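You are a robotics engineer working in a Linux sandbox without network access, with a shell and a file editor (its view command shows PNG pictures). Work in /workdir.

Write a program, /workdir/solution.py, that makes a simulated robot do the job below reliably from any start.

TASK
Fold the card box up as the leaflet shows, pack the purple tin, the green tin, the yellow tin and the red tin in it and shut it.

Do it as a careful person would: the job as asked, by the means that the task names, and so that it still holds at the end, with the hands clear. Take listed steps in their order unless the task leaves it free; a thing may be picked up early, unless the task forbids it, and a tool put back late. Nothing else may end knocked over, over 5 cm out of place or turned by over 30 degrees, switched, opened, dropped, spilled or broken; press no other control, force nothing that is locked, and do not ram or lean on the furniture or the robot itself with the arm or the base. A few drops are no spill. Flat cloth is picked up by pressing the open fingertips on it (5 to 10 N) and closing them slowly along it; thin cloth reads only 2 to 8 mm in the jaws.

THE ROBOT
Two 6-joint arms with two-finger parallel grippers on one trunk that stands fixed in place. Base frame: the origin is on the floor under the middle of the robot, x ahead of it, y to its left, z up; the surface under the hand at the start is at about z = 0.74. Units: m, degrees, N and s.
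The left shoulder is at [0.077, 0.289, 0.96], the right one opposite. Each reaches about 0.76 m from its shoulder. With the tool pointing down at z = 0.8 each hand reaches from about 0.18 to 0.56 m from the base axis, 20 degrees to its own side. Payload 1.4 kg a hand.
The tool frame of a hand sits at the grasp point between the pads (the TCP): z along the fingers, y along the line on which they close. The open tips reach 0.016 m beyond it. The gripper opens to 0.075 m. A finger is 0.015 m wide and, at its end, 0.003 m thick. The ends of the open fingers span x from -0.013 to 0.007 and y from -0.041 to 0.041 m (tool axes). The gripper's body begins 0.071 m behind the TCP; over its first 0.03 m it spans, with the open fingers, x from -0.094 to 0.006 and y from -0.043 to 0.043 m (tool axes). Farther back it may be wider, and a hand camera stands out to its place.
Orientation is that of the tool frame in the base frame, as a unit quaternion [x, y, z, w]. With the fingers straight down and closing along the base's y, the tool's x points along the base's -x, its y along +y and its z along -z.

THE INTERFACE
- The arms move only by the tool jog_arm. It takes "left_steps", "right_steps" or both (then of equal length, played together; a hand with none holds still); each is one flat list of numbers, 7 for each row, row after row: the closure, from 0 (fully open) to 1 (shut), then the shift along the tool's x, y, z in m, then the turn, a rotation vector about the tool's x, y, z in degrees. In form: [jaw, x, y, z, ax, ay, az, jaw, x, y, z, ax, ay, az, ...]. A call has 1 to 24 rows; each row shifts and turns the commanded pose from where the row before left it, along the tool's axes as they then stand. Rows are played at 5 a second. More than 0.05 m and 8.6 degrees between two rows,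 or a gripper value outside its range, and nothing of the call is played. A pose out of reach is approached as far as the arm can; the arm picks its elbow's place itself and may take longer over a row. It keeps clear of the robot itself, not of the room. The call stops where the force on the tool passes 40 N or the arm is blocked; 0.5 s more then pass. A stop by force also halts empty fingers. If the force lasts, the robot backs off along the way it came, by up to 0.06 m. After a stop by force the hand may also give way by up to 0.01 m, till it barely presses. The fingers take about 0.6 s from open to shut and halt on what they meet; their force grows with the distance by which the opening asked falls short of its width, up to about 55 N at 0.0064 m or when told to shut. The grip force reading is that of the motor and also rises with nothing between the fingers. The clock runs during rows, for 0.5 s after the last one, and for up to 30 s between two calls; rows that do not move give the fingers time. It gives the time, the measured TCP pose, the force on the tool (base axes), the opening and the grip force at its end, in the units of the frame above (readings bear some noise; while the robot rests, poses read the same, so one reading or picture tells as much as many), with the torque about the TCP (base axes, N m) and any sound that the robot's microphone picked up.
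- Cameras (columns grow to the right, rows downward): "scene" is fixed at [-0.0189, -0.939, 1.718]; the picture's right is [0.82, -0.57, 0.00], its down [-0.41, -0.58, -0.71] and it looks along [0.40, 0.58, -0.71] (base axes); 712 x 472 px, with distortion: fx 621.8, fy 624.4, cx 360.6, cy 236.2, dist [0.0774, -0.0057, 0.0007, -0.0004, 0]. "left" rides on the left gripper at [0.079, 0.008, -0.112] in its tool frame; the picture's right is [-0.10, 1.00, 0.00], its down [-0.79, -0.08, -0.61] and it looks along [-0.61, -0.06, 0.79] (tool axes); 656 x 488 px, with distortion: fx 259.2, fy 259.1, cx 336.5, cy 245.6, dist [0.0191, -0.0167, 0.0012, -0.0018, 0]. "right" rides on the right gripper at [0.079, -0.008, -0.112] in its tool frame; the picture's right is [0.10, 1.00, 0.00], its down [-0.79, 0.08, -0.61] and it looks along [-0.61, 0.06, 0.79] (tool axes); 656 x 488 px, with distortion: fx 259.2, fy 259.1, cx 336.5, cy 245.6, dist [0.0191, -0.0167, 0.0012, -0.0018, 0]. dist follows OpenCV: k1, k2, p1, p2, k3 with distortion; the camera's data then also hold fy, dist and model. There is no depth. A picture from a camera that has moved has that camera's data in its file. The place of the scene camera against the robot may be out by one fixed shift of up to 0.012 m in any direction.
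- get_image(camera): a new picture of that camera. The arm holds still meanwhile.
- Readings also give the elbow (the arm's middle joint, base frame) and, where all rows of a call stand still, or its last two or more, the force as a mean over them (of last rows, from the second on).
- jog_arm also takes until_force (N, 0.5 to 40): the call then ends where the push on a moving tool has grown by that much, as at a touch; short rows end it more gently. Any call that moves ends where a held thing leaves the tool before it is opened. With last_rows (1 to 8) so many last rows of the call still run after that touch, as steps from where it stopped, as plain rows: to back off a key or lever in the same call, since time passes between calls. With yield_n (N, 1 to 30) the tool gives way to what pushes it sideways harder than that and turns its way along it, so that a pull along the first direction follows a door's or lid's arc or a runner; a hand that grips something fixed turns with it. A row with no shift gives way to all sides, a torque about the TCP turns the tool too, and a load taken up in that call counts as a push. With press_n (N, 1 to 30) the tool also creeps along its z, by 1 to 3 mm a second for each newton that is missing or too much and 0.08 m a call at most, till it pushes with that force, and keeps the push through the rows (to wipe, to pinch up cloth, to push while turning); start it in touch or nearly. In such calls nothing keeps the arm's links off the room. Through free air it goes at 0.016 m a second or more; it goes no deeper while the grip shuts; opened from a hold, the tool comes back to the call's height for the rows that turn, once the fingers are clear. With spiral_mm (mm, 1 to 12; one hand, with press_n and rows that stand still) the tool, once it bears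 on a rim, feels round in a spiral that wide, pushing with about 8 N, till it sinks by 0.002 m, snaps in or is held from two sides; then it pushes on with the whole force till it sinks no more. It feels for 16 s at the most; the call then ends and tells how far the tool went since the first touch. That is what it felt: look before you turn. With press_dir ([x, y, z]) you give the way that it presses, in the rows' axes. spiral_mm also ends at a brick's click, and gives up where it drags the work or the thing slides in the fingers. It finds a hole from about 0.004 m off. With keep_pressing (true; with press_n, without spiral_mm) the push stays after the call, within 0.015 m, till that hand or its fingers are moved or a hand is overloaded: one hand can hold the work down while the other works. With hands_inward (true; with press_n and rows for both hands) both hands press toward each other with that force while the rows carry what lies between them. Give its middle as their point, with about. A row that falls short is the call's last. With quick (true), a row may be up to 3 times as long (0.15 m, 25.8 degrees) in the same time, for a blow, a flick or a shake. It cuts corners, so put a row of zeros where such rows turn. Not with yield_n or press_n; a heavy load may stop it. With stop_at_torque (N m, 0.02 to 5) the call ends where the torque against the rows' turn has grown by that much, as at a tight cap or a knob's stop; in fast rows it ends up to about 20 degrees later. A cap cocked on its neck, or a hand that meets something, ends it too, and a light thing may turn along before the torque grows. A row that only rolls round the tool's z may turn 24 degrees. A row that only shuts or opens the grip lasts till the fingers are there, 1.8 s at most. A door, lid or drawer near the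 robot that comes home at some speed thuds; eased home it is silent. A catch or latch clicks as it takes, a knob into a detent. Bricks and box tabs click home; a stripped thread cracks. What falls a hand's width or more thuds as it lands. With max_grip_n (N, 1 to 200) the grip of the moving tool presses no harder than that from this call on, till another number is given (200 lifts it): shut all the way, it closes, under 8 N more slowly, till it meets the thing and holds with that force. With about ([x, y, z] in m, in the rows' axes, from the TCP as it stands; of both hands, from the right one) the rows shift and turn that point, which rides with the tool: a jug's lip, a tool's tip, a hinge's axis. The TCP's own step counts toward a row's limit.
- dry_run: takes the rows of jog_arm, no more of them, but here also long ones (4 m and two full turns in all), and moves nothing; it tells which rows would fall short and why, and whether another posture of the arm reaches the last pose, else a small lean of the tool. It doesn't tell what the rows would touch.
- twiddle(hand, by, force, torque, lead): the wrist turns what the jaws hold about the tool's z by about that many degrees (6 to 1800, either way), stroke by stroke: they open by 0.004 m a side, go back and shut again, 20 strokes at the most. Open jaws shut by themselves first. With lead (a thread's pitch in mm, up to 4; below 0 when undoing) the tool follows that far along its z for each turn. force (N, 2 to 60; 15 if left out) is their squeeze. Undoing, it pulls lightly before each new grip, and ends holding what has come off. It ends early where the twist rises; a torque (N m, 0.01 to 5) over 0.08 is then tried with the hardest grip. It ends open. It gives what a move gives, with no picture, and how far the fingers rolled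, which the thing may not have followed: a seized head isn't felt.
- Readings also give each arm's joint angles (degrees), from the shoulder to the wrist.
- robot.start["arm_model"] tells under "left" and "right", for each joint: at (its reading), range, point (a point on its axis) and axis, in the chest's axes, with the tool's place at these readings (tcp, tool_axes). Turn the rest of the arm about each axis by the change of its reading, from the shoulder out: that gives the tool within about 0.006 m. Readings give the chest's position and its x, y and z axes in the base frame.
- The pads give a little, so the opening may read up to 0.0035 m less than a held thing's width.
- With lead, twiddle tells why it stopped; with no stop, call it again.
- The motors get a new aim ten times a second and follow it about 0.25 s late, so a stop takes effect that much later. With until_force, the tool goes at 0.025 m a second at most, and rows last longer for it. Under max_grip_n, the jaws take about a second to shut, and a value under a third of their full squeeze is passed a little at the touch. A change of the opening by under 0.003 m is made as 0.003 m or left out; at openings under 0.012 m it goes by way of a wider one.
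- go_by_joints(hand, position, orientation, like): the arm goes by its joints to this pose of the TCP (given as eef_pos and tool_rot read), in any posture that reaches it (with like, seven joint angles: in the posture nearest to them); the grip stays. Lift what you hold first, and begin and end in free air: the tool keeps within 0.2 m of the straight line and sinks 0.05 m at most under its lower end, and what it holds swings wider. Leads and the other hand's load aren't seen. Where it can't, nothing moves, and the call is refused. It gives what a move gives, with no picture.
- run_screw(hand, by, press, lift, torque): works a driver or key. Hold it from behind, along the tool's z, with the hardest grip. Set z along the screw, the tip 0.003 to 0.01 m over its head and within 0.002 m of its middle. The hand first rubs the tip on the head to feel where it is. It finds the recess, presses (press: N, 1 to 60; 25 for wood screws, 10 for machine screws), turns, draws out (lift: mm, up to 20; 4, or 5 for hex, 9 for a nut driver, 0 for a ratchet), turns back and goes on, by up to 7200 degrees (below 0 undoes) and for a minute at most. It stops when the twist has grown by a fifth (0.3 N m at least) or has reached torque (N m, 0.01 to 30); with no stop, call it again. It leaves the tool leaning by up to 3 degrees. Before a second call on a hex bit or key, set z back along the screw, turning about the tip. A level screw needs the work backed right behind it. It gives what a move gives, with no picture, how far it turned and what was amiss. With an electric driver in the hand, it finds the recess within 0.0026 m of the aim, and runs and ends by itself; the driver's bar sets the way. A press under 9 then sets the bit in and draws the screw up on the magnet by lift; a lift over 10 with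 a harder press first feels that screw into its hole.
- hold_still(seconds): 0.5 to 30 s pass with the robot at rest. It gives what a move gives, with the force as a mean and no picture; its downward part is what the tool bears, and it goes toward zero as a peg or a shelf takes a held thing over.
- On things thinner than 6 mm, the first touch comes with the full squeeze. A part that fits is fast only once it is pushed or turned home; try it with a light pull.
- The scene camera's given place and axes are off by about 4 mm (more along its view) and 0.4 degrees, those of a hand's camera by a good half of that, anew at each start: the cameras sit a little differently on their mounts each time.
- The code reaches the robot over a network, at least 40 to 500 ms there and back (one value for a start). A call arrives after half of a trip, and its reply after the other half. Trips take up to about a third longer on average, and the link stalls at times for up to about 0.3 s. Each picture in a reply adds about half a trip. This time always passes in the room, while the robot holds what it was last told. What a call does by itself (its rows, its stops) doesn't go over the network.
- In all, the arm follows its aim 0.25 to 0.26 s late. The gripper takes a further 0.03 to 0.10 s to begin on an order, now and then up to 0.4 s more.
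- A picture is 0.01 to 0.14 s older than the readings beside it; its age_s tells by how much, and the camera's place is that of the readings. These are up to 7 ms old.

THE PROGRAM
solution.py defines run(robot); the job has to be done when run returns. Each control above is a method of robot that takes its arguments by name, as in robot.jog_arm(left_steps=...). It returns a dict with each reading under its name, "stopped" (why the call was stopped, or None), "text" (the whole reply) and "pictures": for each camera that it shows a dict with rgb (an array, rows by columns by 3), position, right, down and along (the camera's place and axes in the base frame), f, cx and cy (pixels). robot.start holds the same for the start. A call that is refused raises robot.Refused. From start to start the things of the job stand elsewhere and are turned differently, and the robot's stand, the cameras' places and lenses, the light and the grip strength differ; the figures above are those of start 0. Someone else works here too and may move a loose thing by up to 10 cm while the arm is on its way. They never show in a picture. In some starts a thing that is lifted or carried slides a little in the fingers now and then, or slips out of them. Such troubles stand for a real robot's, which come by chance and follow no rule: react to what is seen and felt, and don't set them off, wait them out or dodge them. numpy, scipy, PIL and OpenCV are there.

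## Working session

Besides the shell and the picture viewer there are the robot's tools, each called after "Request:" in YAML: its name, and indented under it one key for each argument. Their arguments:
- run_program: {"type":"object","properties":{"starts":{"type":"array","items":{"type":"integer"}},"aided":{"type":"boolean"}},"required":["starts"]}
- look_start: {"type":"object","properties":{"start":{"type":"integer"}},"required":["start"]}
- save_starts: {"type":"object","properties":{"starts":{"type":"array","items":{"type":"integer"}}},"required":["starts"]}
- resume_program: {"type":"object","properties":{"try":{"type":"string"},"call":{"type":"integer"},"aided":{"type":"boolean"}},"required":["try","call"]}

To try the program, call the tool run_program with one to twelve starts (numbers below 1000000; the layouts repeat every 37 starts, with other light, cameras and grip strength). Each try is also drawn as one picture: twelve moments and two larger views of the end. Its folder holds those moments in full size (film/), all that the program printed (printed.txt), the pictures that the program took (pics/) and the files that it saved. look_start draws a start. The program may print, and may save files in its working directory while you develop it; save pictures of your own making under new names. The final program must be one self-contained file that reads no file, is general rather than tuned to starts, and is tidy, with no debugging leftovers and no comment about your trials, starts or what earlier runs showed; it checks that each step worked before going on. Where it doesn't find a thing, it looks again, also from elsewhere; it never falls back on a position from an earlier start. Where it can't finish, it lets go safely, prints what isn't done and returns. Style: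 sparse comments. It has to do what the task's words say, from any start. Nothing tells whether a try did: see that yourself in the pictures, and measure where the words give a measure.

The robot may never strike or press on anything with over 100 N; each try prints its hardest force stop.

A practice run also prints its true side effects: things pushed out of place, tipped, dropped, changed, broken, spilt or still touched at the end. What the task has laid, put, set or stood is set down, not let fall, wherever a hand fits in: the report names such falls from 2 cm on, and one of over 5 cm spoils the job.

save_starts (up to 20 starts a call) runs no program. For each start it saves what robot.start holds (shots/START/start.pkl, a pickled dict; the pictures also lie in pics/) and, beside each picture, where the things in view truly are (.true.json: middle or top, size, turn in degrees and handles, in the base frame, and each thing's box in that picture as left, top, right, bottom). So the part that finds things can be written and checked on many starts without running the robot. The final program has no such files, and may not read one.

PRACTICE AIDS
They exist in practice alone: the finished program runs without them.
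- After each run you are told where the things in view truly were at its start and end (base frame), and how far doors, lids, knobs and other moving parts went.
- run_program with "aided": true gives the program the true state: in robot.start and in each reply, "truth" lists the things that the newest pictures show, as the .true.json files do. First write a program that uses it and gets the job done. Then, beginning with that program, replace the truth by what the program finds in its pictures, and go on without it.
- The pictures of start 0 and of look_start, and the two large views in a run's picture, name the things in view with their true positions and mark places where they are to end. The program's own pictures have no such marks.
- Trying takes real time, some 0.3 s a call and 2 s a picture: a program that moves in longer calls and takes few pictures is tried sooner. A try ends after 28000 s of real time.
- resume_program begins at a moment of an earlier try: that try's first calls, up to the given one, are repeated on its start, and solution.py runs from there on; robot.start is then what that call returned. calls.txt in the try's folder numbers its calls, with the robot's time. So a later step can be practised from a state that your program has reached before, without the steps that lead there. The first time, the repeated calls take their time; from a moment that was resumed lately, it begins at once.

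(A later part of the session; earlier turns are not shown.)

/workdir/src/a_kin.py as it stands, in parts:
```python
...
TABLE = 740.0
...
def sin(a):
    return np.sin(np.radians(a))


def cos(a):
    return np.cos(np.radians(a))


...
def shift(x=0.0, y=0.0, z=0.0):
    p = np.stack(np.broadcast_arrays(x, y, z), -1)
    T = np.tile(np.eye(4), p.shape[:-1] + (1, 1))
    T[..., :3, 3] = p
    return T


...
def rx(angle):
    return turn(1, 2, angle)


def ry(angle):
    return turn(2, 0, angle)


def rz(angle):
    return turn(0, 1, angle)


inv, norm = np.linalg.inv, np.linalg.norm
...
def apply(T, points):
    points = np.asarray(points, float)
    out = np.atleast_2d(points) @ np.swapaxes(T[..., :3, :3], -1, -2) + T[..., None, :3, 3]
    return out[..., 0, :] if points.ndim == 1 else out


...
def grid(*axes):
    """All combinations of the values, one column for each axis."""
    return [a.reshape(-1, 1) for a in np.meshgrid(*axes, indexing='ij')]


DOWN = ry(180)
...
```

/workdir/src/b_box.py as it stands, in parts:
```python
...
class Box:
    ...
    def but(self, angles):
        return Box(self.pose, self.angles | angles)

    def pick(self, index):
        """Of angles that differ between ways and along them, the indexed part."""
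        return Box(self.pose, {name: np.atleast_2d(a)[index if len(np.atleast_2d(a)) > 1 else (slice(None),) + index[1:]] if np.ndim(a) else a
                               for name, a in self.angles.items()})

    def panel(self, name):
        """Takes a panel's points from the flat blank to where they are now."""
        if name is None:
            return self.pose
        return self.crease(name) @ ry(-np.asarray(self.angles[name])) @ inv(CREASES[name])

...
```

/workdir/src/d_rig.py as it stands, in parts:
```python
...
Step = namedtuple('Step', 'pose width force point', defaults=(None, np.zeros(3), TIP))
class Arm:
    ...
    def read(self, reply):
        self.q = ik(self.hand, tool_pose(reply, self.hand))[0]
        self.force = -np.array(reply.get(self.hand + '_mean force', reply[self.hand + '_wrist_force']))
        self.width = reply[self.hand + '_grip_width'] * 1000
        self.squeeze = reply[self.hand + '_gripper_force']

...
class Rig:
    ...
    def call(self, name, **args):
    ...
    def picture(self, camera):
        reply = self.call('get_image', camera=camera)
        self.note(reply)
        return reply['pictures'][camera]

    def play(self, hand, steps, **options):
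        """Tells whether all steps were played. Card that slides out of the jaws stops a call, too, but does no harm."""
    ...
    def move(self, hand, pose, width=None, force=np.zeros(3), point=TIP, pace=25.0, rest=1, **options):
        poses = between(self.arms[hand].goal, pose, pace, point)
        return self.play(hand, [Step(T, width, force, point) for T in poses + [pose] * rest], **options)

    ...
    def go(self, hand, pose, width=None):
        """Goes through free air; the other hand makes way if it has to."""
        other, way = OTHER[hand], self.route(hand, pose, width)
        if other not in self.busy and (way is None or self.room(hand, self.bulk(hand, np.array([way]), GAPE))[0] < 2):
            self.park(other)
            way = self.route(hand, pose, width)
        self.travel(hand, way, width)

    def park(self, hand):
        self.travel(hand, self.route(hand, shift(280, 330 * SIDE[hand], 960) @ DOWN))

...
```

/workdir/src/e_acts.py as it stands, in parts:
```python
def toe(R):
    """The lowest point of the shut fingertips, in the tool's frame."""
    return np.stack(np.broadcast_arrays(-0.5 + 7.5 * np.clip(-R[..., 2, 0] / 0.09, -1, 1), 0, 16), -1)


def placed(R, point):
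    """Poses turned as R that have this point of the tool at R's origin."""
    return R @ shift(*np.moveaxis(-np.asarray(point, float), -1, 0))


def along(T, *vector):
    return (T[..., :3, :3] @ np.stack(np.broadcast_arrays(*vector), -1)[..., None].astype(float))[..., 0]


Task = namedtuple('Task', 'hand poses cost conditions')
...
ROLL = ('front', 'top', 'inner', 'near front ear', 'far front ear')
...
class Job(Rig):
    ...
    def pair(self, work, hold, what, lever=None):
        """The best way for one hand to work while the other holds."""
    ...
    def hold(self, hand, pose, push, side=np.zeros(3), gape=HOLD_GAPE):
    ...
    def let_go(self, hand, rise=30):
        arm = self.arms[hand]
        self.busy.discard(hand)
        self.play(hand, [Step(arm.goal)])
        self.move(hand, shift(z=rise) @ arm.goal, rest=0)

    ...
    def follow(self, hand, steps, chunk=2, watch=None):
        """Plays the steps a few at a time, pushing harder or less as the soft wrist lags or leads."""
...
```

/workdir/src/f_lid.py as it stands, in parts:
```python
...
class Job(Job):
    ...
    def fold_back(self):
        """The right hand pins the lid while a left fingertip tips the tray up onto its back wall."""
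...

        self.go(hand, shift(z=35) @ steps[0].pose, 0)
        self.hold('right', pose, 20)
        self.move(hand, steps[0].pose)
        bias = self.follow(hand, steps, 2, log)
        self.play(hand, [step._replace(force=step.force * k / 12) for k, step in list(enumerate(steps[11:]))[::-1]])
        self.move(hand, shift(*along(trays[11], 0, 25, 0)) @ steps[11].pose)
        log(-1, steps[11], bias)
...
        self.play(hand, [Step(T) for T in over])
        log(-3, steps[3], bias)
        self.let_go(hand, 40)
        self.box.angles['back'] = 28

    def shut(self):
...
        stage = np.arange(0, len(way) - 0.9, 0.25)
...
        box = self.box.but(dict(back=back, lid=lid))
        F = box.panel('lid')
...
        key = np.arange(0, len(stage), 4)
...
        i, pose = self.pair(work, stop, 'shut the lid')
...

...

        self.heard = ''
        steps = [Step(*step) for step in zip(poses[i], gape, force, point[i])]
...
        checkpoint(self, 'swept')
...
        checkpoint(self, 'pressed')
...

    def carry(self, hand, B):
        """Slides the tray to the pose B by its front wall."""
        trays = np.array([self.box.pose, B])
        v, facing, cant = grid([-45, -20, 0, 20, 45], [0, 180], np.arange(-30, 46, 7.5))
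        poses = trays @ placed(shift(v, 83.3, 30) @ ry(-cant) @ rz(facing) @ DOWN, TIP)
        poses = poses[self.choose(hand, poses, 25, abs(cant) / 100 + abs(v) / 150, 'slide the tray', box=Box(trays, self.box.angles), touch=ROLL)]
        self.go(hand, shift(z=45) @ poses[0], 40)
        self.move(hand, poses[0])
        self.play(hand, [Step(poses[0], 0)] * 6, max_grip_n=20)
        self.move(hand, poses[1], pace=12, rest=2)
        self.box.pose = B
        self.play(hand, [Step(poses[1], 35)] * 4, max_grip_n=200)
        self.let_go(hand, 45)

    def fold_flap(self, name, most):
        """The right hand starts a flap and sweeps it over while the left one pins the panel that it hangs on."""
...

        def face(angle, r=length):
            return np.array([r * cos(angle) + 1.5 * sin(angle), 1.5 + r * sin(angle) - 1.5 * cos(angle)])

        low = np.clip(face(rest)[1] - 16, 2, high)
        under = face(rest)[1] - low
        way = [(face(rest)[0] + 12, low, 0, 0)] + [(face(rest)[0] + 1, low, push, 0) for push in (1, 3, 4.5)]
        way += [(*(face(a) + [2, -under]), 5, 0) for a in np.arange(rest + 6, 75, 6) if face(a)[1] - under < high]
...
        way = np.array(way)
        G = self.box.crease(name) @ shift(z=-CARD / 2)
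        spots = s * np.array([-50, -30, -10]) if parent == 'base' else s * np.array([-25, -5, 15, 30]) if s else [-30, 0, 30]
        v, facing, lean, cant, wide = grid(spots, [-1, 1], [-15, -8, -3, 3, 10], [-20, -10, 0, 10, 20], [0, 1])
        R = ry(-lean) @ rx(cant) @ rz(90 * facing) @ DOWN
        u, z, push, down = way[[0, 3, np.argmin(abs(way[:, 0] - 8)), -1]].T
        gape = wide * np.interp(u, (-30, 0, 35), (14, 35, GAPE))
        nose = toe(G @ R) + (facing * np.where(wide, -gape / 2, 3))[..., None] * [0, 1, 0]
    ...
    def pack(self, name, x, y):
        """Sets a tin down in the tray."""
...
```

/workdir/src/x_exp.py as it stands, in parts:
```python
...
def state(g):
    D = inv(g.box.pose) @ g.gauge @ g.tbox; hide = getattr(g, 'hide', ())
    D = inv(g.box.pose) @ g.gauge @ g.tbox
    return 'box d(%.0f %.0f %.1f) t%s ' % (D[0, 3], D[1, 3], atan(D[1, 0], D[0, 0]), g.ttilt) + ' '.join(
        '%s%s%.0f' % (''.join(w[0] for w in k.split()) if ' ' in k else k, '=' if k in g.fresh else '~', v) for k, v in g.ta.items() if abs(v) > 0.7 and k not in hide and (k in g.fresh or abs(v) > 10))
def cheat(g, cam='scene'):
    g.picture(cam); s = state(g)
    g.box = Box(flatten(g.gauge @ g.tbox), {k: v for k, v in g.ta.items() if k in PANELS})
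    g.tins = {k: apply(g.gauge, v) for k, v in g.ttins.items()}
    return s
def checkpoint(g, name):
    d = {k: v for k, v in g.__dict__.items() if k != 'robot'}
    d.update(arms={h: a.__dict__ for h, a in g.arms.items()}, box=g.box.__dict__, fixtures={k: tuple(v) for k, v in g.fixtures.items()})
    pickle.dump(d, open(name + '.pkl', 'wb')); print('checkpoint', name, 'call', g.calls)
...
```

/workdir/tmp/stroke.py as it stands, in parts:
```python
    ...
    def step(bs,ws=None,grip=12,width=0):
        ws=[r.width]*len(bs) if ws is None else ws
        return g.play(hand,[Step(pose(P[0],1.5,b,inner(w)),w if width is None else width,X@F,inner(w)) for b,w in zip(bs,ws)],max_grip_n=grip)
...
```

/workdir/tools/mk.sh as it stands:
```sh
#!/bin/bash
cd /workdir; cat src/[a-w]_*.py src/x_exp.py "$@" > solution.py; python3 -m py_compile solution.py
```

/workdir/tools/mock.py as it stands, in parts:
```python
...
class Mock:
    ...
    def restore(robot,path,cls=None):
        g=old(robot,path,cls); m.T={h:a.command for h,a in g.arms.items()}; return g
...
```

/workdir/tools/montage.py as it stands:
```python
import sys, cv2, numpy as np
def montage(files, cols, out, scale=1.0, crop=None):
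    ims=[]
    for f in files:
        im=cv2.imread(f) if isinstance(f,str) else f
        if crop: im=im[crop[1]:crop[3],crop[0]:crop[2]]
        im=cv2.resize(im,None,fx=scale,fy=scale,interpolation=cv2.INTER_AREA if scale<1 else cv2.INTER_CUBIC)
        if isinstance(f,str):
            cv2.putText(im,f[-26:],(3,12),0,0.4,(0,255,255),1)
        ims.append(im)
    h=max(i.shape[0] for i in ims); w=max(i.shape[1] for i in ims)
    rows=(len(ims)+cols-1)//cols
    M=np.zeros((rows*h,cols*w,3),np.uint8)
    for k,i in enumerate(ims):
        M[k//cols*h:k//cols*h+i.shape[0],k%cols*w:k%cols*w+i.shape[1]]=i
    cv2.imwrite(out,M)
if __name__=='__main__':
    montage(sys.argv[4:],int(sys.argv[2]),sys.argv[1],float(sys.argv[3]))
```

Request:
resume_program:
  try: "063_start1"
  call: 500
  aided: true

```text
start 1: the program ran to its end; ended at 941 s after 111 calls; force stops 0; side effects: tin box lid is still touched; picture: runs/065_start1/film.png
truly, at the start (base frame, m): card box middle [0.372, -0.068, 0.741], turned 170.0 degrees; purple tin middle [0.247, 0.244, 0.75], turned 68.0 degrees; card box inside top [0.372, -0.07, 0.743], turned 170.0 degrees; green tin middle [0.344, 0.269, 0.75], turned -8.0 degrees; yellow tin middle [0.422, 0.243, 0.75], turned -84.0 degrees; red tin middle [0.509, 0.229, 0.75], turned -97.0 degrees; card box right side middle [0.262, -0.049, 0.741], turned to 0.0 degrees (shut 90.0, open 0.0); card box right front ear middle [0.281, 0.061, 0.741], turned to -0.0 degrees (shut 90.0, open 0.0); card box front wall middle [0.392, 0.042, 0.741], turned to -0.0 degrees (shut 90.0, open 0.0); card box wall top middle [0.396, 0.071, 0.741], turned to -0.0 degrees (shut 90.0, open 0.0); card box right back ear middle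 [0.243, -0.16, 0.741], turned to 0.0 degrees (shut 90.0, open 0.0); card box inner wall middle [0.401, 0.099, 0.741], turned to -0.0 degrees (shut 90.0, open 0.0); card box back wall middle [0.353, -0.179, 0.741], turned to -0.0 degrees (shut 90.0, open 0.0); card box left side middle [0.483, -0.087, 0.741], turned to 0.0 degrees (shut 90.0, open 0.0); card box left front ear middle [0.502, 0.023, 0.741], turned to -0.0 degrees (shut 90.0, open 0.0); card box right lid wing middle [0.234, -0.27, 0.741], turned to 0.0 degrees (shut 90.0, open 0.0)
truly, at the end (base frame, m): card box middle [0.385, 0.012, 0.741], turned 177.0 degrees; card box lid flap middle [0.388, 0.078, 0.829], turned to 98.5 degrees (shut 90.0, open 0.0); card box lid middle [0.384, -0.003, 0.821], turned to 73.8 degrees (shut 90.0, open 0.0); card box wall top middle [0.389, 0.095, 0.793], turned to 90.5 degrees (shut 90.0, open 0.0); card box front wall middle [0.389, 0.098, 0.767], turned to 89.4 degrees (shut 90.0, open 0.0); card box right lid wing middle [0.305, 0.012, 0.804], turned to 98.4 degrees (shut 90.0, open 0.0); card box left lid wing middle [0.463, 0.003, 0.804], turned to 98.0 degrees (shut 90.0, open 0.0); card box right side middle [0.299, 0.016, 0.767], turned to 91.4 degrees (shut 90.0, open 0.0); card box back wall middle [0.38, -0.077, 0.767], turned to 85.5 degrees (shut 90.0, open 0.0); box leaflet middle [0.627, -0.041, 0.873], turned -93.0 degrees
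truly, parts that move: card box right side turns from 90 (shut) to 0 (open) degrees: 0 at the start, 0 to 91.4 on the way, 91.4 at the end; card box right front ear turns from 90 (shut) to 0 (open) degrees: -0 at the start, -0 to -0 on the way, -0 at the end; card box front wall turns from 90 (shut) to 0 (open) degrees: -0 at the start, -0 to 90.5 on the way, 89.4 at the end; card box wall top turns from 90 (shut) to 0 (open) degrees: -0 at the start, -0 to 91 on the way, 90.5 at the end; card box right back ear turns from 90 (shut) to 0 (open) degrees: 0 at the start, 0 to 93.5 on the way, 91.2 at the end; card box inner wall turns from 90 (shut) to 0 (open) degrees: -0 at the start, -0 to 88.7 on the way, 88.7 at the end; card box back wall turns from 90 (shut) to 0 (open) degrees: -0 at the start, -0 to 90.6 on the way, 85.5 at the end; card box left side turns from 90 (shut) to 0 (open) degrees: 0 at the start, 0 to 89.7 on the way, 89.6 at the end

  roll [-60] tilt [0] spin [0]
  held 54.4 17.9 -1.16 [0.19 0.65 1.94]
  land left -5 F -0.3 -> -6.2 rise -0.7 [ 0.5 -0.1]
  why right 379 reach[0]=-4.08 j6[0]=-2.66 green tin[1]=-0.78
  why right 310 reach[0]=-4.08 j6[0]=-2.66 far side[1]=-0.51
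  plan pack the red tin left score 0.61 of 0.61
  roll [-120] tilt [0] spin [0]
  held 54.4 16.5 -0.82 [-0.77  0.18  1.81]
  land left -5 F -0.1 -> -3.7 rise -2.8 [-0.8 -1.2]
box d(-0 0 0.1) t0 back~26 nw=98 lid=-2 fw=98 tuck=95
checkpoint packed call 561
  pair shut the lid right work 0.55 hold 0.55 gap 2.27 cost 0.45
  v [0] roll [45] tilt [25] cant [-12]
  land left -0.5 F -1.0 -> -5.1 rise 0.4 [ 1.5 -2. ]
  hold left [ 1. 90.  0.] tilt 45 [  2.  -5. -12.]
   2 [  -0. -287.   66.] [   1. -298.   65.] [ 1.  6. -4.] box d(-1 -5 0.5) t0 back~26 nw=98 lid=-2 fw=98 tuck=95 
   6 [  -0. -229.  127.] [  13. -244.  130.] [  2.  16. -15.] box d(-0 3 2.6) t0 back~26 nw=98 lid=-3 fw=98 tuck=99 
   10 [  -0. -151.  160.] [ -10. -136.  161.] [2. 1. 0.] box d(-0 1 1.9) t0 back=75 nw=98 lid=5 fw=98 tuck=99 
   14 [ -0. -89. 136.] [ -4. -85. 136.] [ 2.  2. -0.] box d(-0 1 2.0) t0 back=90 nw=98 lid=8 fw=98 tuck=99 
   18 [ -0. -60. 101.] [ -5. -63.  99.] [ 1.  3. -2.] box d(-0 1 1.9) t0 back=91 nw=98 lid=29 fw=98 tuck=99 
   20 [ -0. -53.  90.] [ -3. -52.  89.] [ 4.  4. -2.] box d(-0 1 1.9) t0 back=91 nw=98 lid=44 fw=98 tuck=99 
   22 [ -0. -47.  84.] [ -0. -46.  83.] [ 3.  4. -1.] box d(-0 1 1.9) t0 back=90 nw=98 lid=54 fw=98 tuck=99 
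   24 [ -0. -37.  75.] [ -1. -39.  73.] [ 1.  4. -1.] box d(-0 1 1.9) t0 back=91 nw=98 lid=68 fw=98 tuck=99 
   26 [ -0. -27.  66.] [  0. -27.  64.] [ 2.  3. -1.] box d(0 -3 0.9) t0 back=90 nw=98 lid=83 fw=98 tuck=99 
   28 [ -0. -22.  61.] [  2. -21.  58.] [ 2.  2. -1.] box d(0 -4 0.9) t0 back=90 nw=98 lid=88 fw=98 tuck=99 
checkpoint swept call 594
   2 [-0. 54. 54.] [-5. 51. 52.] [ 2.  4. -4.] box d(2 4 0.8) t0 back=90 nw=98 lid=92 fw=98 tuck=99 
   -10 [-0. 54. 54.] [-4. 53. 53.] [ -1.   4. -11.] box d(2 4 0.8) t0 back=91 nw=98 lid=92 fw=98 tuck=99 
   -18 [-0. 54. 54.] [-5. 53. 51.] [ -3.   1. -23.] box d(2 4 0.8) t0 back=91 nw=98 lid=92 fw=98 tuck=99 
   -28 [-0. 54. 54.] [-6. 52. 47.] [ -2.  -0. -29.] box d(2 4 0.8) t0 back=91 nw=98 lid=92 fw=98 tuck=100 
checkpoint pressed call 606
   -1 [-0. 54. 54.] [  0.  62. 110.] [ 1. -0.  2.] box d(2 4 0.8) t0 back=86 nw=98 lid=74 fw=98 tuck=98 
   -1 [-0. 54. 54.] [ -3.  59. 111.] [-2. -2.  0.] box d(2 4 0.8) t0 back=86 nw=98 lid=74 fw=98 tuck=98
```

```bash
cd /workdir
python3 - <<'E'
s=open('src/f_lid.py').read()
a,b=s.index('    def shut(self):'),s.index('    def carry(self')
new='''    def shut(self):
        """The right hand sweeps the lid over and backs the box; the left one stops it from sliding, then guides the tuck flap in."""
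        left, right, rest = self.arms['left'], self.arms['right'], self.box.angles['back']
        # The back wall's and the lid's angles, the fingertip's place along the lid and its distance from it, its push, the opening, less tilt.
        way = np.array([(rest, 0, 205, 42, 0, 0, 0), (rest, 0, 160, 34, 0, 0, 0), (50, 6, 135, 12, 0.5, 0, 0), (68, 12, 115, 2, 1, 10, 0),
                        (82, 20, 85, 1, 1.5, 35, 0), (90, 34, 62, 1, 2.5, 60, 0), (90, 50, 62, 0, 3, 75, 0), (90, 65, 62, 0, 2.5, 74, 0),
                        (90, 82, 62, 0, 5, 72, 8), (90, 91, 62, 0, 10, 69, 14)])
        stage = np.arange(0, len(way) - 0.9, 0.25)
        back, lid, r, off, push, gape, less = (np.interp(stage, np.arange(len(way)), column) for column in way.T)
        box = self.box.but(dict(back=back, lid=lid))
        F = box.panel('lid')
        v, facing, first, cant = grid([-20, 0, 20], [0, 180], [22, 30, 38], [-36, -24, -12, 0, 12, 24])
        R = self.box.pose @ rx(first + (38 - first) * np.clip(stage - 3, 0, 2) / 2 - less) @ ry(cant) @ rz(facing) @ DOWN
        R[..., :3, 3] = (F @ shift(v, -137.7 - r, -off))[..., :3, 3]
        point = toe(R) + (cos(facing) * (gape / 2 + 1.5))[..., None] * [0, 1, 0]
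        poses, force = placed(R, point), along(F, 0, 0, push) + along(self.box.pose, 0, 1.0 * (stage > 6), 0)
        key = np.arange(0, len(stage), 4)
        work = Task('right', poses[:, key], abs(cant) / 100 + abs(v) / 200 + (38 - first) / 60,
                    dict(width=gape[key], force=force[key], point=point[:, key], box=box.pick((slice(None), key)), touch=('back', 'lid', 'tuck')))
        # The left fingers' slanted edges: where they stand and how hard they push.
        y, z, shove = np.array([(92, 0, 0), (104, 15, 0), (116, 45, 0), (114, 68, 0), (104, 68, 0), (97, 65, 0.5), (90, 62, 1), (83, 60, 1.5),
                                (76, 59, 2), (70, 59, 2.5), (68, 59, 2.7)]).T
        lean, swing, cant2 = grid([46, 50, 54], [0], [-10, 0, 10])
        R = self.box.pose @ shift(0, y, z) @ rx(-lean) @ ry(cant2) @ rz(-90) @ DOWN
        edge = np.array([-8, 0, 16.0])
        guide = placed(R, edge)
        guide[:, 0] = shift(z=TABLE - apply(guide[:, 0], [7, 0, 16])[:, 2]) @ guide[:, 0]
        stop = Task('left', guide[:, [0, 3, -1]], abs(lean - 50) / 40 + abs(cant2) / 20,
                    dict(width=50, force=np.array([(0, 0, -12.0), (0, 0, 0), (0, 0, 0)]), point=edge, touch=ROLL + ('base',)))
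        i, pose = self.pair(work, stop, 'shut the lid')
        guide = guide[np.argmin(abs(guide[:, 0] - pose).sum((1, 2)))]
        print('  v', v[i], 'facing', facing[i], 'tilt', first[i], 'cant', cant[i])

        def log(k, step, bias, arm=right):
            if k % 4 == 2 or k < 0 or arm is left:
                self.picture('left'); B = inv(self.box.pose); print('  ', k, apply(B @ step.pose, step.point).round(), apply(B @ arm.pose, step.point).round(), (B[:3, :3] @ arm.force).round(), state(self), self.heard)

        self.heard = ''
        steps = [Step(*step) for step in zip(poses[i], gape, force, point[i])]
        self.go('right', steps[0].pose, 0)
        self.hold('left', pose, 12)
        self.follow('right', steps[:29] + steps[28:29], 2, log)
        checkpoint(self, 'swept')
        self.busy.add('right')
        paddle = [Step(T, None, along(self.box.pose, 0, -f, 0), edge) for T, f in zip(guide, shove)]
        self.play('left', paddle[:4])
        self.follow('left', paddle[3:] + paddle[-1:] * 2, 2, lambda *a: log(*a, left))
        self.follow('right', steps[29:33], 2, lambda k, *a: log(-k - 1, *a))
        self.move('left', shift(*along(self.box.pose, 0, 45, 12)) @ guide[-1], pace=10)
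        log(-5, steps[32], 0)
        self.follow('right', steps[33:] + steps[-1:] * 2, 2, lambda k, *a: log(-k - 10, *a))
        checkpoint(self, 'pressed')
        self.let_go('right', 80); log(-1, steps[-1], 0)
        self.call('hold_still', seconds=10); log(-1, steps[-1], 0)

'''
s=s[:a]+new+s[b:]
s=s.replace("""        way += [(u, high, 5, 0) for u in np.arange(way[-1][0] - 7, -0.3 * length, -7)]
        way += [(*face(a, 0.74 * length), 6 * sin(a), -6 * cos(a)) for a in np.linspace(126, most, 2 + int((most - 126) / 10))]""",
"""        way += [(u, high, 5, 0) for u in np.arange(way[-1][0] - 7, -0.05 * length, -7)]
        way += [(*face(a, min(0.74 * length, high / sin(a))), 5.5 * sin(a), -6 * cos(a)) for a in np.linspace(106, most, 2 + int((most - 106) / 10))]""")
a,b=s.index("        checkpoint(self, 'tipped')"),s.index("        log(-3, steps[3], bias)")
s=s[:a]+'''        self.let_go('right', 130)
        over = poses[i, 3:15][::-1].copy()
        over[:, :3, 3] += along(trays[3:15][::-1], 0, -8, 26)
        self.move(hand, shift(z=40) @ arm.goal)
        self.move(hand, over[0])
        self.play(hand, [Step(T) for T in over])
'''+s[b:]
open('src/f_lid.py','w').write(s)
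E
cat > tmp/r.py <<'E'
def run(robot):
    g=restore(robot,'060_start1/far.pkl'); g.hide=ROLL+('near side','far side','near back ear','far back ear')
    g.fold_flap('tuck',112); print(cheat(g)); checkpoint(g,'tuck')
    g.fold_back(); print(cheat(g)); checkpoint(g,'back')
    for name,x,y in (('purple tin',-37,-38),('green tin',37,-38),('yellow tin',-37,26),('red tin',37,26)):
        g.pack(name,x,y)
    print(cheat(g)); checkpoint(g,'packed')
    g.carry('left',shift(0,70,0)@g.box.pose); print(cheat(g)); checkpoint(g,'moved')
    g.box.angles['back']=max(g.box.angles['back'],18); g.box.angles['lid']=0
    g.shut()
E
sed -i 's/g.hide=/g.explain=-9; g.hide=/' tmp/r.py
tools/mk.sh tmp/r.py; time python3 tools/mock.py 1 2>&1 | cut -c1-150 | grep -v "^   *-\?[0-9]" | grep -v "^$\|held\|roll \[" | tail -22
```

```text
   squeeze w 0.0 f 0 [ 37.  -51.9 -11.5] [-0.  0.  0.] b 5.5 box d(-5 -85 -6.1) t0 fw~98
   back w 75.0 f 0 [-143.3  -16.8   33. ] [-0.  0.  0.] b 7.3 box d(-5 -85 -6.1) t0 fw~98
  pair fold the tuck right work 1.44 hold 1.50 gap 1.82 cost 0.35
  v [0] facing [1] lean [-15] cant [0] wide [1]
  hold left [ -33. -117.  -40.] tilt 25 [ 0.  0. -0.]
checkpoint tuck call 459
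  pair fold the back wall left work 1.50 hold 1.33 gap 1.51 cost 0.18
  hold right [ -21. -242.   -9.] tilt 12 [0. 0. 0.]
checkpoint back call 494
  plan pack the purple tin left score 0.95 of 0.95
  plan pack the green tin left score 0.22 of 0.31
  plan pack the yellow tin left score 0.52 of 0.52
  plan pack the red tin left score 0.61 of 0.61
checkpoint packed call 527
  plan slide the tray left score 1.44 of 1.50
checkpoint moved call 534
  pair shut the lid right work 1.07 hold 1.21 gap 4.53 cost 0.22
  v [0] facing [0] tilt [38] cant [-12]
  hold left [-14. 124. -21.] tilt 46 [ 0.  0. -0.]
checkpoint swept call 561
checkpoint pressed call 584
rows 687
real	0m4.612s
user	0m4.383s
sys	0m0.211s
```

Request:
resume_program:
  try: "060_start1"
  call: 420
  aided: true

```text
start 1: the program ran to its end; ended at 966 s after 207 calls; force stops 2, the hardest at 56 N; side effects: tin box lid is still touched; picture: runs/066_start1/film.png
truly, at the start (base frame, m): card box middle [0.372, -0.068, 0.741], turned 170.0 degrees; purple tin middle [0.247, 0.244, 0.75], turned 68.0 degrees; card box inside top [0.372, -0.07, 0.743], turned 170.0 degrees; green tin middle [0.344, 0.269, 0.75], turned -8.0 degrees; yellow tin middle [0.422, 0.243, 0.75], turned -84.0 degrees; red tin middle [0.509, 0.229, 0.75], turned -97.0 degrees; card box right side middle [0.262, -0.049, 0.741], turned to 0.0 degrees (shut 90.0, open 0.0); card box right front ear middle [0.281, 0.061, 0.741], turned to -0.0 degrees (shut 90.0, open 0.0); card box front wall middle [0.392, 0.042, 0.741], turned to -0.0 degrees (shut 90.0, open 0.0); card box wall top middle [0.396, 0.071, 0.741], turned to -0.0 degrees (shut 90.0, open 0.0); card box right back ear middle [0.243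, -0.16, 0.741], turned to 0.0 degrees (shut 90.0, open 0.0); card box inner wall middle [0.401, 0.099, 0.741], turned to -0.0 degrees (shut 90.0, open 0.0); card box back wall middle [0.353, -0.179, 0.741], turned to -0.0 degrees (shut 90.0, open 0.0); card box left side middle [0.483, -0.087, 0.741], turned to 0.0 degrees (shut 90.0, open 0.0); card box left front ear middle [0.502, 0.023, 0.741], turned to -0.0 degrees (shut 90.0, open 0.0); card box right lid wing middle [0.234, -0.27, 0.741], turned to 0.0 degrees (shut 90.0, open 0.0)
truly, at the end (base frame, m): card box middle [0.384, 0.085, 0.741], turned 179.0 degrees; purple tin middle [0.345, 0.044, 0.753], turned 39.0 degrees; green tin middle [0.42, 0.044, 0.753], turned -7.0 degrees; yellow tin middle [0.349, 0.112, 0.753], turned -83.0 degrees; card box lid middle [0.383, 0.039, 0.852], turned to 56.8 degrees (shut 90.0, open 0.0); card box wall top middle [0.386, 0.169, 0.793], turned to 89.0 degrees (shut 90.0, open 0.0); card box front wall middle [0.386, 0.172, 0.767], turned to 89.4 degrees (shut 90.0, open 0.0); card box inner wall middle [0.386, 0.165, 0.767], turned to 90.2 degrees (shut 90.0, open 0.0); card box right lid wing middle [0.304, 0.058, 0.842], turned to 98.4 degrees (shut 90.0, open 0.0); card box lid flap middle [0.384, 0.114, 0.914], turned to 47.0 degrees (shut 90.0, open 0.0); card box back wall middle [0.381, -0.008, 0.766], turned to 74.5 degrees (shut 90.0, open 0.0); card box left back ear middle [0.44, 0.0, 0.767], turned to 88.6 degrees (shut 90.0, open 0.0); card box right back ear middle [0.324, 0.005, 0.766], turned to 91.6 degrees (shut 90.0, open 0.0); card box left side middle [0.47, 0.083, 0.767], turned to 89.6 degrees (shut 90.0, open 0.0); card box right side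 middle [0.298, 0.088, 0.767], turned to 91.4 degrees (shut 90.0, open 0.0); box leaflet middle [0.627, -0.041, 0.873], turned -93.0 degrees
truly, parts that move: card box right side turns from 90 (shut) to 0 (open) degrees: 0 at the start, 0 to 91.5 on the way, 91.4 at the end; card box right front ear turns from 90 (shut) to 0 (open) degrees: -0 at the start, -0 to 90.9 on the way, 89.6 at the end; card box front wall turns from 90 (shut) to 0 (open) degrees: -0 at the start, -0 to 90.6 on the way, 89.4 at the end; card box wall top turns from 90 (shut) to 0 (open) degrees: -0 at the start, -0 to 92.6 on the way, 89 at the end; card box right back ear turns from 90 (shut) to 0 (open) degrees: 0 at the start, 0 to 103.6 on the way, 91.6 at the end; card box inner wall turns from 90 (shut) to 0 (open) degrees: -0 at the start, -0 to 90.2 on the way, 90.2 at the end; card box back wall turns from 90 (shut) to 0 (open) degrees: -0 at the start, -0.7 to 91.1 on the way, 74.5 at the end; card box left side turns from 90 (shut) to 0 (open) degrees: 0 at the start, 0 to 89.8 on the way, 89.6 at the end
98 lid=-2 fw=98 tuck=48
checkpoint moved call 569
  pair shut the lid right work 0.98 hold 1.21 gap 4.45 cost 0.10
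  v [0] facing [0] tilt [38] cant [0]
  land left -0.5 F -0.8 -> -7.6 rise 0.5 [-0.9 -1. ]
  hold left [ -0. 101.   1.] tilt 46 [  1.  -4. -11.]
   2 [  -0. -295.   87.] [  -3. -295.   85.] [ 0.  0. -1.] box d(0 0 0.0) t0 back~32 nw=98 lid=-2 fw=98 tuck=48 
   6 [   0. -228.  134.] [   3. -226.  131.] [ 0. -0.  2.] box d(-0 1 -0.1) t0 back=45 nw=98 fw=98 tuck=48 
   10 [  -0. -148.  161.] [  -3. -144.  164.] [4. 1. 0.] box d(-1 5 0.1) t0 back=67 nw=98 lid=3 fw=98 tuck=48 
   14 [ -0. -89. 144.] [ -1. -89. 146.] [ 3.  2. -0.] box d(-1 5 0.1) t0 back=84 nw=98 lid=6 fw=98 tuck=48 
   18 [ -0. -58. 113.] [ -0. -61. 113.] [ 1.  3. -2.] box d(-0 7 -0.0) t0 back=91 nw=98 lid=17 fw=98 tuck~48 
   22 [ -0. -43.  97.] [ -1. -43. 100.] [ 0.  3. -3.] box d(-0 7 -0.0) t0 back=91 nw=98 lid=39 fw=98 tuck~48 
   26 [ -0. -33.  84.] [ -1. -33.  86.] [ 1.  5. -6.] box d(-0 7 -0.0) t0 back=91 nw=98 lid=55 fw=98 tuck~48 
checkpoint swept call 599
   0 [  0. 104.  68.] [ -1. 103.  66.] [-3. -2.  1.] box d(-0 10 -0.6) t0 back=90 nw=98 lid=60 fw=98 tuck=46 
   2 [-0. 90. 62.] [-1. 92. 62.] [ 3. -4. -0.] box d(-0 10 -0.6) t0 back=91 nw=98 lid=58 fw=98 tuck=60 
   4 [-0. 76. 59.] [-1. 87. 60.] [  0. -16. -12.] box d(-0 10 -0.6) t0 back=91 nw=98 lid=56 fw=98 tuck=72 
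   6 [ 0. 68. 59.] [-2. 86. 59.] [  2. -22. -18.] box d(1 9 0.1) t0 back=91 nw=98 lid=56 fw=98 tuck=76 
   8 [ 0. 68. 59.] [-2. 87. 58.] [  4. -23. -16.] box d(1 9 0.1) t0 back=91 nw=98 lid=56 fw=98 tuck=77 
   -1 [ -0. -27.  72.] [ -0. -30.  81.] [ -2.  14. -14.] box d(-0 5 0.2) t0 back=91 nw=98 lid=62 fw=98 tuck=86 
   -3 [ -0. -25.  63.] [ -1. -25.  74.] [ -2.  15. -20.] box d(-0 2 0.4) t0 back=91 nw=98 lid=71 fw=98 tuck=94 
   -5 [ -0. -25.  63.] [ -4. -22.  63.] [-0. -1. -3.] box d(-2 8 0.9) t0 back=90 nw=98 lid=83 fw=98 tuck=56 
   -10 [ -0. -25.  58.] [ -4. -22.  61.] [ 1.  3. -6.] box d(-2 8 0.9) t0 back=91 nw=98 lid=85 fw=98 tuck=44 
   -12 [  0. -24.  53.] [ -6. -20.  61.] [ -1.   4. -15.] box d(-2 8 0.9) t0 back=91 nw=98 lid=87 fw=98 tuck=31 
   -14 [  0. -24.  53.] [ -5. -20.  61.] [  1.   3. -15.] box d(-2 8 0.9) t0 back=91 nw=98 lid=87 fw=98 tuck=27 
checkpoint pressed call 622
   -1 [  0. -24.  53.] [  1. -21. 133.] [-1. -2.  2.] box d(-2 8 1.0) t0 back=75 nw=98 lid=57 fw=98 tuck=47 
   -1 [  0. -24.  53.] [ -1. -21. 135.] [-2. -1.  0.] box d(-2 8 1.0) t0 back=74 nw=98 lid=57 fw=98 tuck=47
```

```bash
cd /workdir; grep -v "^  plan\|^  land\|held\|roll \[" runs/066_start1/printed.txt | head -34 | cut -c1-170; ls runs/066_start1/pics | grep left.png | tail -22 | tr '\n' ' '; cd runs/066_start1/pics; python3 /workdir/tools/montage.py /workdir/tmp/m.png 3 0.7 $(ls *left.png | tail -12 | head -9)
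```

```text
  v -20 facing 1 cant 12 most 32
  look 48 [-5.8 -2.2 -0.2 -0.5  0.1  0.2]
   squeeze w 67.3 f 7 [-20.5 -28.4  -1.4] [  2.  -1. -29.] b -1.7 box d(6 -2 -0.2) t0 nw=98 fw=98
   32 w 55.1 f 9 [-12.8 -26.1   1.8] [-10.  -1. -35.] b 35.7 box d(6 -2 -0.2) t0 nw=98 fw=98 tuck=52
   back w 75.1 f 0 [-12.9 -23.   29.3] [ 0. -0.  2.] b 8.1 box d(6 -2 -0.2) t0 nw=98 fw=98 tuck=24
  pair fold the tuck right work 1.44 hold 1.50 gap 1.82 cost 0.35
  v [0] facing [1] lean [-15] cant [0] wide [1]
  hold left [  -2. -163.    5.] tilt 25 [ -1.  -1. -26.]
   0 [35. -0. 14.] [29. -3. 12.] [-3.  1.  3.] box d(0 -0 -0.1) t0 nw=98 fw=98 tuck=43
   6 [ 7. -0. 26.] [ 9.  1. 25.] [-4.  1. -1.] box d(0 -0 -0.1) t0 nw=98 fw=98 tuck=75
   12 [-9. -0. 28.] [-5.  1. 26.] [-4. -1.  1.] box d(0 -0 -0.1) t0 nw=98 fw=98 tuck=111
   -1 [-9. -0. 28.] [-5.  1. 26.] [-4. -1.  1.] box d(0 -0 -0.1) t0 nw=98 fw=98 tuck=112
   -2 [-9. -0. 28.] [ 7. -0. 73.] [ 0. -1.  2.] box d(0 -0 -0.1) t0 nw=98 fw=98 tuck=61
box d(0 -0 -0.1) t0 nw=98 fw=98 tuck=61
checkpoint tuck call 468
  pair fold the back wall left work 1.50 hold 1.33 gap 1.38 cost 0.18
  hold right [  -3. -235.    3.] tilt 12 [ -2.  -2. -19.]
   2 [-0. 92. 36.] [ 2. 89. 37.] [ 1. -3. -0.] box d(0 -1 0.1) t2 back=2 nw=98 fw=98 tuck=61
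   6 [-0. 71. 91.] [ 1. 70. 91.] [ 1. -3.  0.] box d(0 -4 -0.1) t16 back=10 nw=98 lid=5 fw=98 tuck=61
   10 [ -0.  34. 137.] [ -1.  35. 136.] [ 1. -3. -0.] box d(0 -15 -0.1) t34 back=26 nw=98 lid=7 fw=98 tuck=61
   14 [ -0. -15. 168.] [ -0. -13. 168.] [ 3. -3. -2.] box d(0 -34 -0.1) t52 back=45 nw=98 lid=7 fw=98 tuck=61
   18 [ -0. -72. 182.] [  1. -72. 183.] [ 2. -3. -1.] box d(0 -61 -0.1) t72 back=70 nw=98 lid=2 fw=98 tuck=61
   22 [  -0. -130.  177.] [   3. -132.  181.] [ 2. -4. -5.] box d(0 -89 -0.1) t92 back=91 nw=98 lid=1 fw=98 tuck=61
   -1 [ -0.  34. 137.] [ -1.  56. 149.] [-1.  1.  1.] box d(-0 -13 -0.1) t32 back=32 nw=98 fw=98 tuck=61
   -3 [-0. 92. 36.] [ 0. 85. 62.] [ 2. -0. -0.] box d(0 -1 -0.1) t9 back=31 nw=98 fw=98 tuck=61
box d(0 0 0.0) t0 back=32 nw=98 fw=98 tuck=60
checkpoint back call 509
box d(0 0 0.2) t0 back~32 nw=98 fw=98 tuck=60
checkpoint packed call 561
box d(3 -5 1.4) t0 back~32 nw=98 lid=-2 fw=98 tuck=48
checkpoint moved call 569
  pair shut the lid right work 0.98 hold 1.21 gap 4.45 cost 0.10
  v [0] facing [0] tilt [38] cant [0]
  hold left [ -0. 101.   1.] tilt 46 [  1.  -4. -11.]
641_left.png 644_left.png 647_left.png 650_left.png 653_left.png 656_left.png 659_left.png 663_left.png 665_left.png 667_left.png 669_left.png 672_left.png 674_left.png 676_left.png 678_left.png 680_left.png 682_left.png 684_left.png 687_left.png 689_left.png 
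```

View /workdir/tmp/m.png

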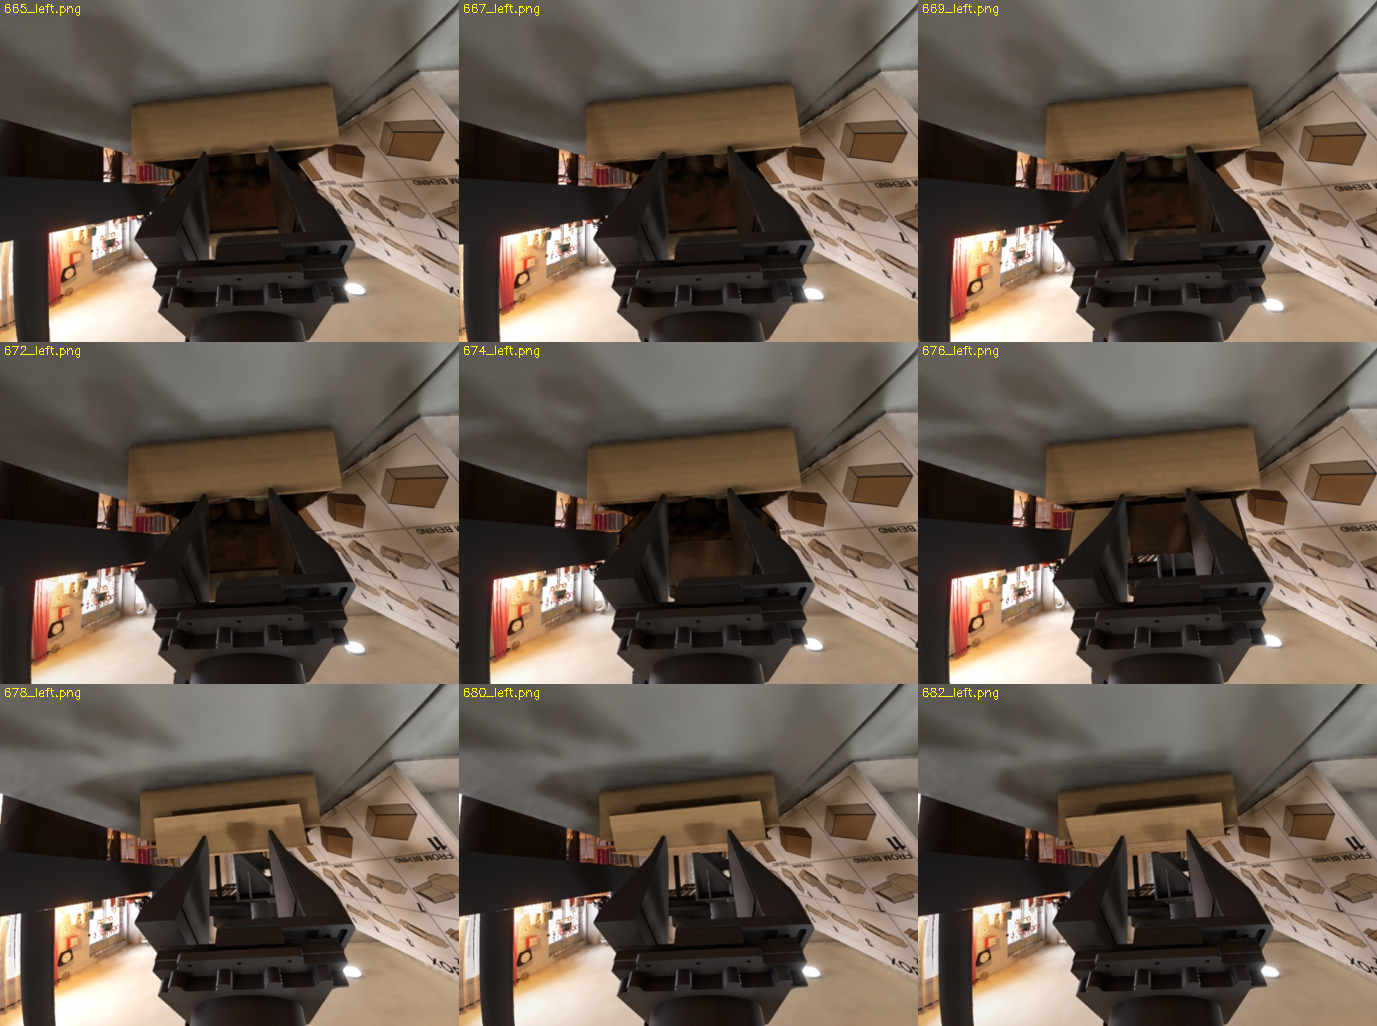

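```bash
cd /workdir
python3 - <<'E'
s=open('src/f_lid.py').read()
s=s.replace("""(92, 0, 0), (104, 15, 0), (116, 45, 0), (114, 68, 0), (104, 68, 0), (97, 65, 0.5), (90, 62, 1), (83, 60, 1.5),
                                (76, 59, 2), (70, 59, 2.5), (68, 59, 2.7)]""","""(90, 0, 0), (104, 20, 0), (116, 50, 0), (114, 80, 0), (104, 80, 0), (97, 77, 0.5), (90, 74, 1), (83, 72, 1.5),
                                (76, 71, 2), (72, 71, 2.5), (70, 71, 2.7)]""")
s=s.replace("(90, 50, 62, 0, 3, 75, 0), (90, 65, 62, 0, 2.5, 74, 0)","(90, 48, 62, 0, 3, 75, 0), (90, 62, 62, 0, 3, 74, 0)")
s=s.replace("""        self.follow('right', steps[:29] + steps[28:29], 2, log)
""","""        self.follow('right', steps[:20], 2, log)
        before = self.box.pose; cheat(self, 'left'); D = self.box.pose @ inv(before)
        steps, guide = [step._replace(pose=D @ step.pose) for step in steps], D @ guide
        self.follow('right', steps[20:29] + steps[28:29], 2, log)
""")
open('src/f_lid.py','w').write(s)
E
cat > tmp/r.py <<'E'
def run(robot):
    g=restore(robot,'066_start1/packed.pkl'); g.explain=-9; g.hide=ROLL+('near side','far side','near back ear','far back ear','near wing','far wing')
    g.move('right',shift(z=60)@g.arms['right'].goal); g.park('right')
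    g.carry('left',shift(0,70,0)@g.box.pose); print(cheat(g)); checkpoint(g,'moved')
    g.box.angles['back']=max(g.box.angles['back'],18); g.box.angles['lid']=0
    g.shut()
E
tools/mk.sh tmp/r.py; python3 tools/mock.py 1 2>&1 | cut -c1-150 | grep -v "^   *-\?[0-9]" | tail -4
```

```text
  hold left [-14. 125. -22.] tilt 46 [ 0.  0. -0.]
checkpoint swept call 597
checkpoint pressed call 620
rows 179
```

Request:
resume_program:
  try: "066_start1"
  call: 561
  aided: true

```text
start 1: the program ran to its end; ended at 970 s after 69 calls; force stops 0; side effects: tin box lid is still touched; picture: runs/067_start1/film.png
truly, at the start (base frame, m): card box middle [0.372, -0.068, 0.741], turned 170.0 degrees; purple tin middle [0.247, 0.244, 0.75], turned 68.0 degrees; card box inside top [0.372, -0.07, 0.743], turned 170.0 degrees; green tin middle [0.344, 0.269, 0.75], turned -8.0 degrees; yellow tin middle [0.422, 0.243, 0.75], turned -84.0 degrees; red tin middle [0.509, 0.229, 0.75], turned -97.0 degrees; card box right side middle [0.262, -0.049, 0.741], turned to 0.0 degrees (shut 90.0, open 0.0); card box right front ear middle [0.281, 0.061, 0.741], turned to -0.0 degrees (shut 90.0, open 0.0); card box front wall middle [0.392, 0.042, 0.741], turned to -0.0 degrees (shut 90.0, open 0.0); card box wall top middle [0.396, 0.071, 0.741], turned to -0.0 degrees (shut 90.0, open 0.0); card box right back ear middle [0.243, -0.16, 0.741], turned to 0.0 degrees (shut 90.0, open 0.0); card box inner wall middle [0.401, 0.099, 0.741], turned to -0.0 degrees (shut 90.0, open 0.0); card box back wall middle [0.353, -0.179, 0.741], turned to -0.0 degrees (shut 90.0, open 0.0); card box left side middle [0.483, -0.087, 0.741], turned to 0.0 degrees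 (shut 90.0, open 0.0); card box left front ear middle [0.502, 0.023, 0.741], turned to -0.0 degrees (shut 90.0, open 0.0); card box right lid wing middle [0.234, -0.27, 0.741], turned to 0.0 degrees (shut 90.0, open 0.0)
truly, at the end (base frame, m): card box middle [0.388, 0.098, 0.741], turned 177.0 degrees; purple tin middle [0.348, 0.057, 0.753], turned 38.0 degrees; green tin middle [0.423, 0.056, 0.753], turned -9.0 degrees; yellow tin middle [0.354, 0.125, 0.753], turned -84.0 degrees; card box lid middle [0.385, 0.046, 0.854], turned to 56.7 degrees (shut 90.0, open 0.0); card box wall top middle [0.392, 0.182, 0.793], turned to 88.9 degrees (shut 90.0, open 0.0); card box front wall middle [0.392, 0.185, 0.767], turned to 89.4 degrees (shut 90.0, open 0.0); card box inner wall middle [0.392, 0.178, 0.767], turned to 90.3 degrees (shut 90.0, open 0.0); card box right lid wing middle [0.307, 0.067, 0.845], turned to 98.4 degrees (shut 90.0, open 0.0); card box left lid wing middle [0.465, 0.059, 0.845], turned to 98.0 degrees (shut 90.0, open 0.0); card box lid flap middle [0.389, 0.117, 0.918], turned to 53.2 degrees (shut 90.0, open 0.0); card box back wall middle [0.383, 0.004, 0.766], turned to 71.3 degrees (shut 90.0, open 0.0); card box right back ear middle [0.326, 0.019, 0.766], turned to 91.3 degrees (shut 90.0, open 0.0); card box left back ear middle [0.442, 0.012, 0.767], turned to 88.5 degrees (shut 90.0, open 0.0); card box left side middle [0.474, 0.094, 0.767], turned to 89.6 degrees (shut 90.0, open 0.0); card box right side middle [0.302, 0.103, 0.767], turned to 91.4 degrees (shut 90.0, open 0.0)
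truly, parts that move: card box right side turns from 90 (shut) to 0 (open) degrees: 0 at the start, 0 to 91.4 on the way, 91.4 at the end; card box right front ear turns from 90 (shut) to 0 (open) degrees: -0 at the start, -0 to -0 on the way, -0 at the end; card box front wall turns from 90 (shut) to 0 (open) degrees: -0 at the start, -0 to 90.5 on the way, 89.4 at the end; card box wall top turns from 90 (shut) to 0 (open) degrees: -0 at the start, -0 to 91 on the way, 88.9 at the end; card box right back ear turns from 90 (shut) to 0 (open) degrees: 0 at the start, 0 to 93.6 on the way, 91.3 at the end; card box inner wall turns from 90 (shut) to 0 (open) degrees: -0 at the start, -0 to 90.3 on the way, 90.3 at the end; card box back wall turns from 90 (shut) to 0 (open) degrees: -0 at the start, -0.1 to 90.6 on the way, 71.3 at the end; card box left side turns from 90 (shut) to 0 (open) degrees: 0 at the start, 0 to 89.7 on the way, 89.6 at the end
  plan slide the tray left score 1.44 of 1.50
box d(4 -4 0.8) t0 back=32 tuck=60
checkpoint moved call 571
  pair shut the lid right work 0.98 hold 1.21 gap 4.67 cost 0.10
  v [0] facing [0] tilt [38] cant [0]
  land left -0.5 F -1.5 -> -5.0 rise 0.6 [ 0.7 -1.2]
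  hold left [-0. 98.  1.] tilt 46 [ -1.  -4. -14.]
   2 [  -0. -295.   87.] [  -1. -297.   87.] [ 1. -1. -0.] box d(0 0 0.0) t0 back=32 tuck=60 
   6 [  -0. -228.  134.] [   1. -224.  135.] [0. 0. 2.] box d(0 0 0.0) t0 back=46 tuck=60 
   10 [  -0. -148.  161.] [  -2. -147.  163.] [3. 2. 0.] box d(-0 1 0.0) t0 back=68 lid=4 tuck=60 
   14 [ -0. -89. 144.] [ -1. -89. 146.] [-0.  0. -2.] box d(-0 1 0.0) t0 back=85 lid=6 tuck=60 
   18 [ -0. -58. 113.] [ -2. -62. 113.] [ 0.  3. -2.] box d(-0 4 0.0) t0 back=91 lid=19 tuck=60 
   2 [  0. -44.  98.] [ -2. -43. 103.] [ 1.  2. -2.] box d(0 0 0.0) t0 back=91 lid=42 tuck=60 
   6 [  0. -34.  86.] [ -3. -35.  91.] [ 2.  6. -7.] box d(0 0 0.0) t0 back=91 lid=54 tuck=60 
checkpoint swept call 602
   0 [  0. 104.  80.] [ -0. 105.  80.] [-3. -1.  1.] box d(-0 1 0.0) t0 back=90 lid=62 tuck=48 
   2 [ 0. 90. 74.] [-2. 90. 76.] [-0. -3. -0.] box d(-0 1 0.0) t0 back=90 lid=62 tuck=50 
   4 [ 0. 76. 71.] [-1. 80. 69.] [-0. -5.  2.] box d(-0 1 -0.2) t0 back=91 lid=59 tuck=74 
   6 [ 0. 70. 71.] [ 0. 73. 68.] [-2. -4.  3.] box d(-0 2 -0.1) t0 back=91 lid=58 tuck=88 
   8 [ 0. 70. 71.] [ 1. 72. 68.] [-0. -4.  3.] box d(1 2 -0.1) t0 back=91 lid=58 tuck=89 
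   -1 [  0. -28.  73.] [ -2. -20.  89.] [ -2.   8. -10.] box d(0 16 -0.1) t0 back=91 lid=56 tuck=108 
   -3 [  0. -25.  63.] [ -2. -16.  83.] [  0.   6. -14.] box d(0 16 -0.1) t0 back=91 lid=64 tuck=120 
   -5 [  0. -25.  63.] [ -1. -24.  64.] [ 1.  1. -5.] box d(0 16 -0.1) t0 back=87 lid=85 tuck=59 
   -10 [  0. -25.  58.] [ -2. -21.  61.] [ 1.  2. -6.] box d(0 16 -0.2) t0 back=90 lid=84 tuck=52 
   -12 [  0. -24.  53.] [ -3. -19.  61.] [ -0.   5. -13.] box d(0 16 -0.2) t0 back=90 lid=86 tuck=36 
   -14 [  0. -24.  53.] [ -3. -19.  61.] [ -1.   3. -16.] box d(0 16 -0.2) t0 back=90 lid=86 tuck=32 
checkpoint pressed call 625
   -1 [  0. -24.  53.] [ -1. -21. 135.] [0. 0. 1.] box d(0 16 -0.2) t0 back=72 lid=57 tuck=53 
   -1 [  0. -24.  53.] [ -3. -23. 136.] [-0. -0.  1.] box d(0 16 -0.2) t0 back=71 lid=57 tuck=53
```

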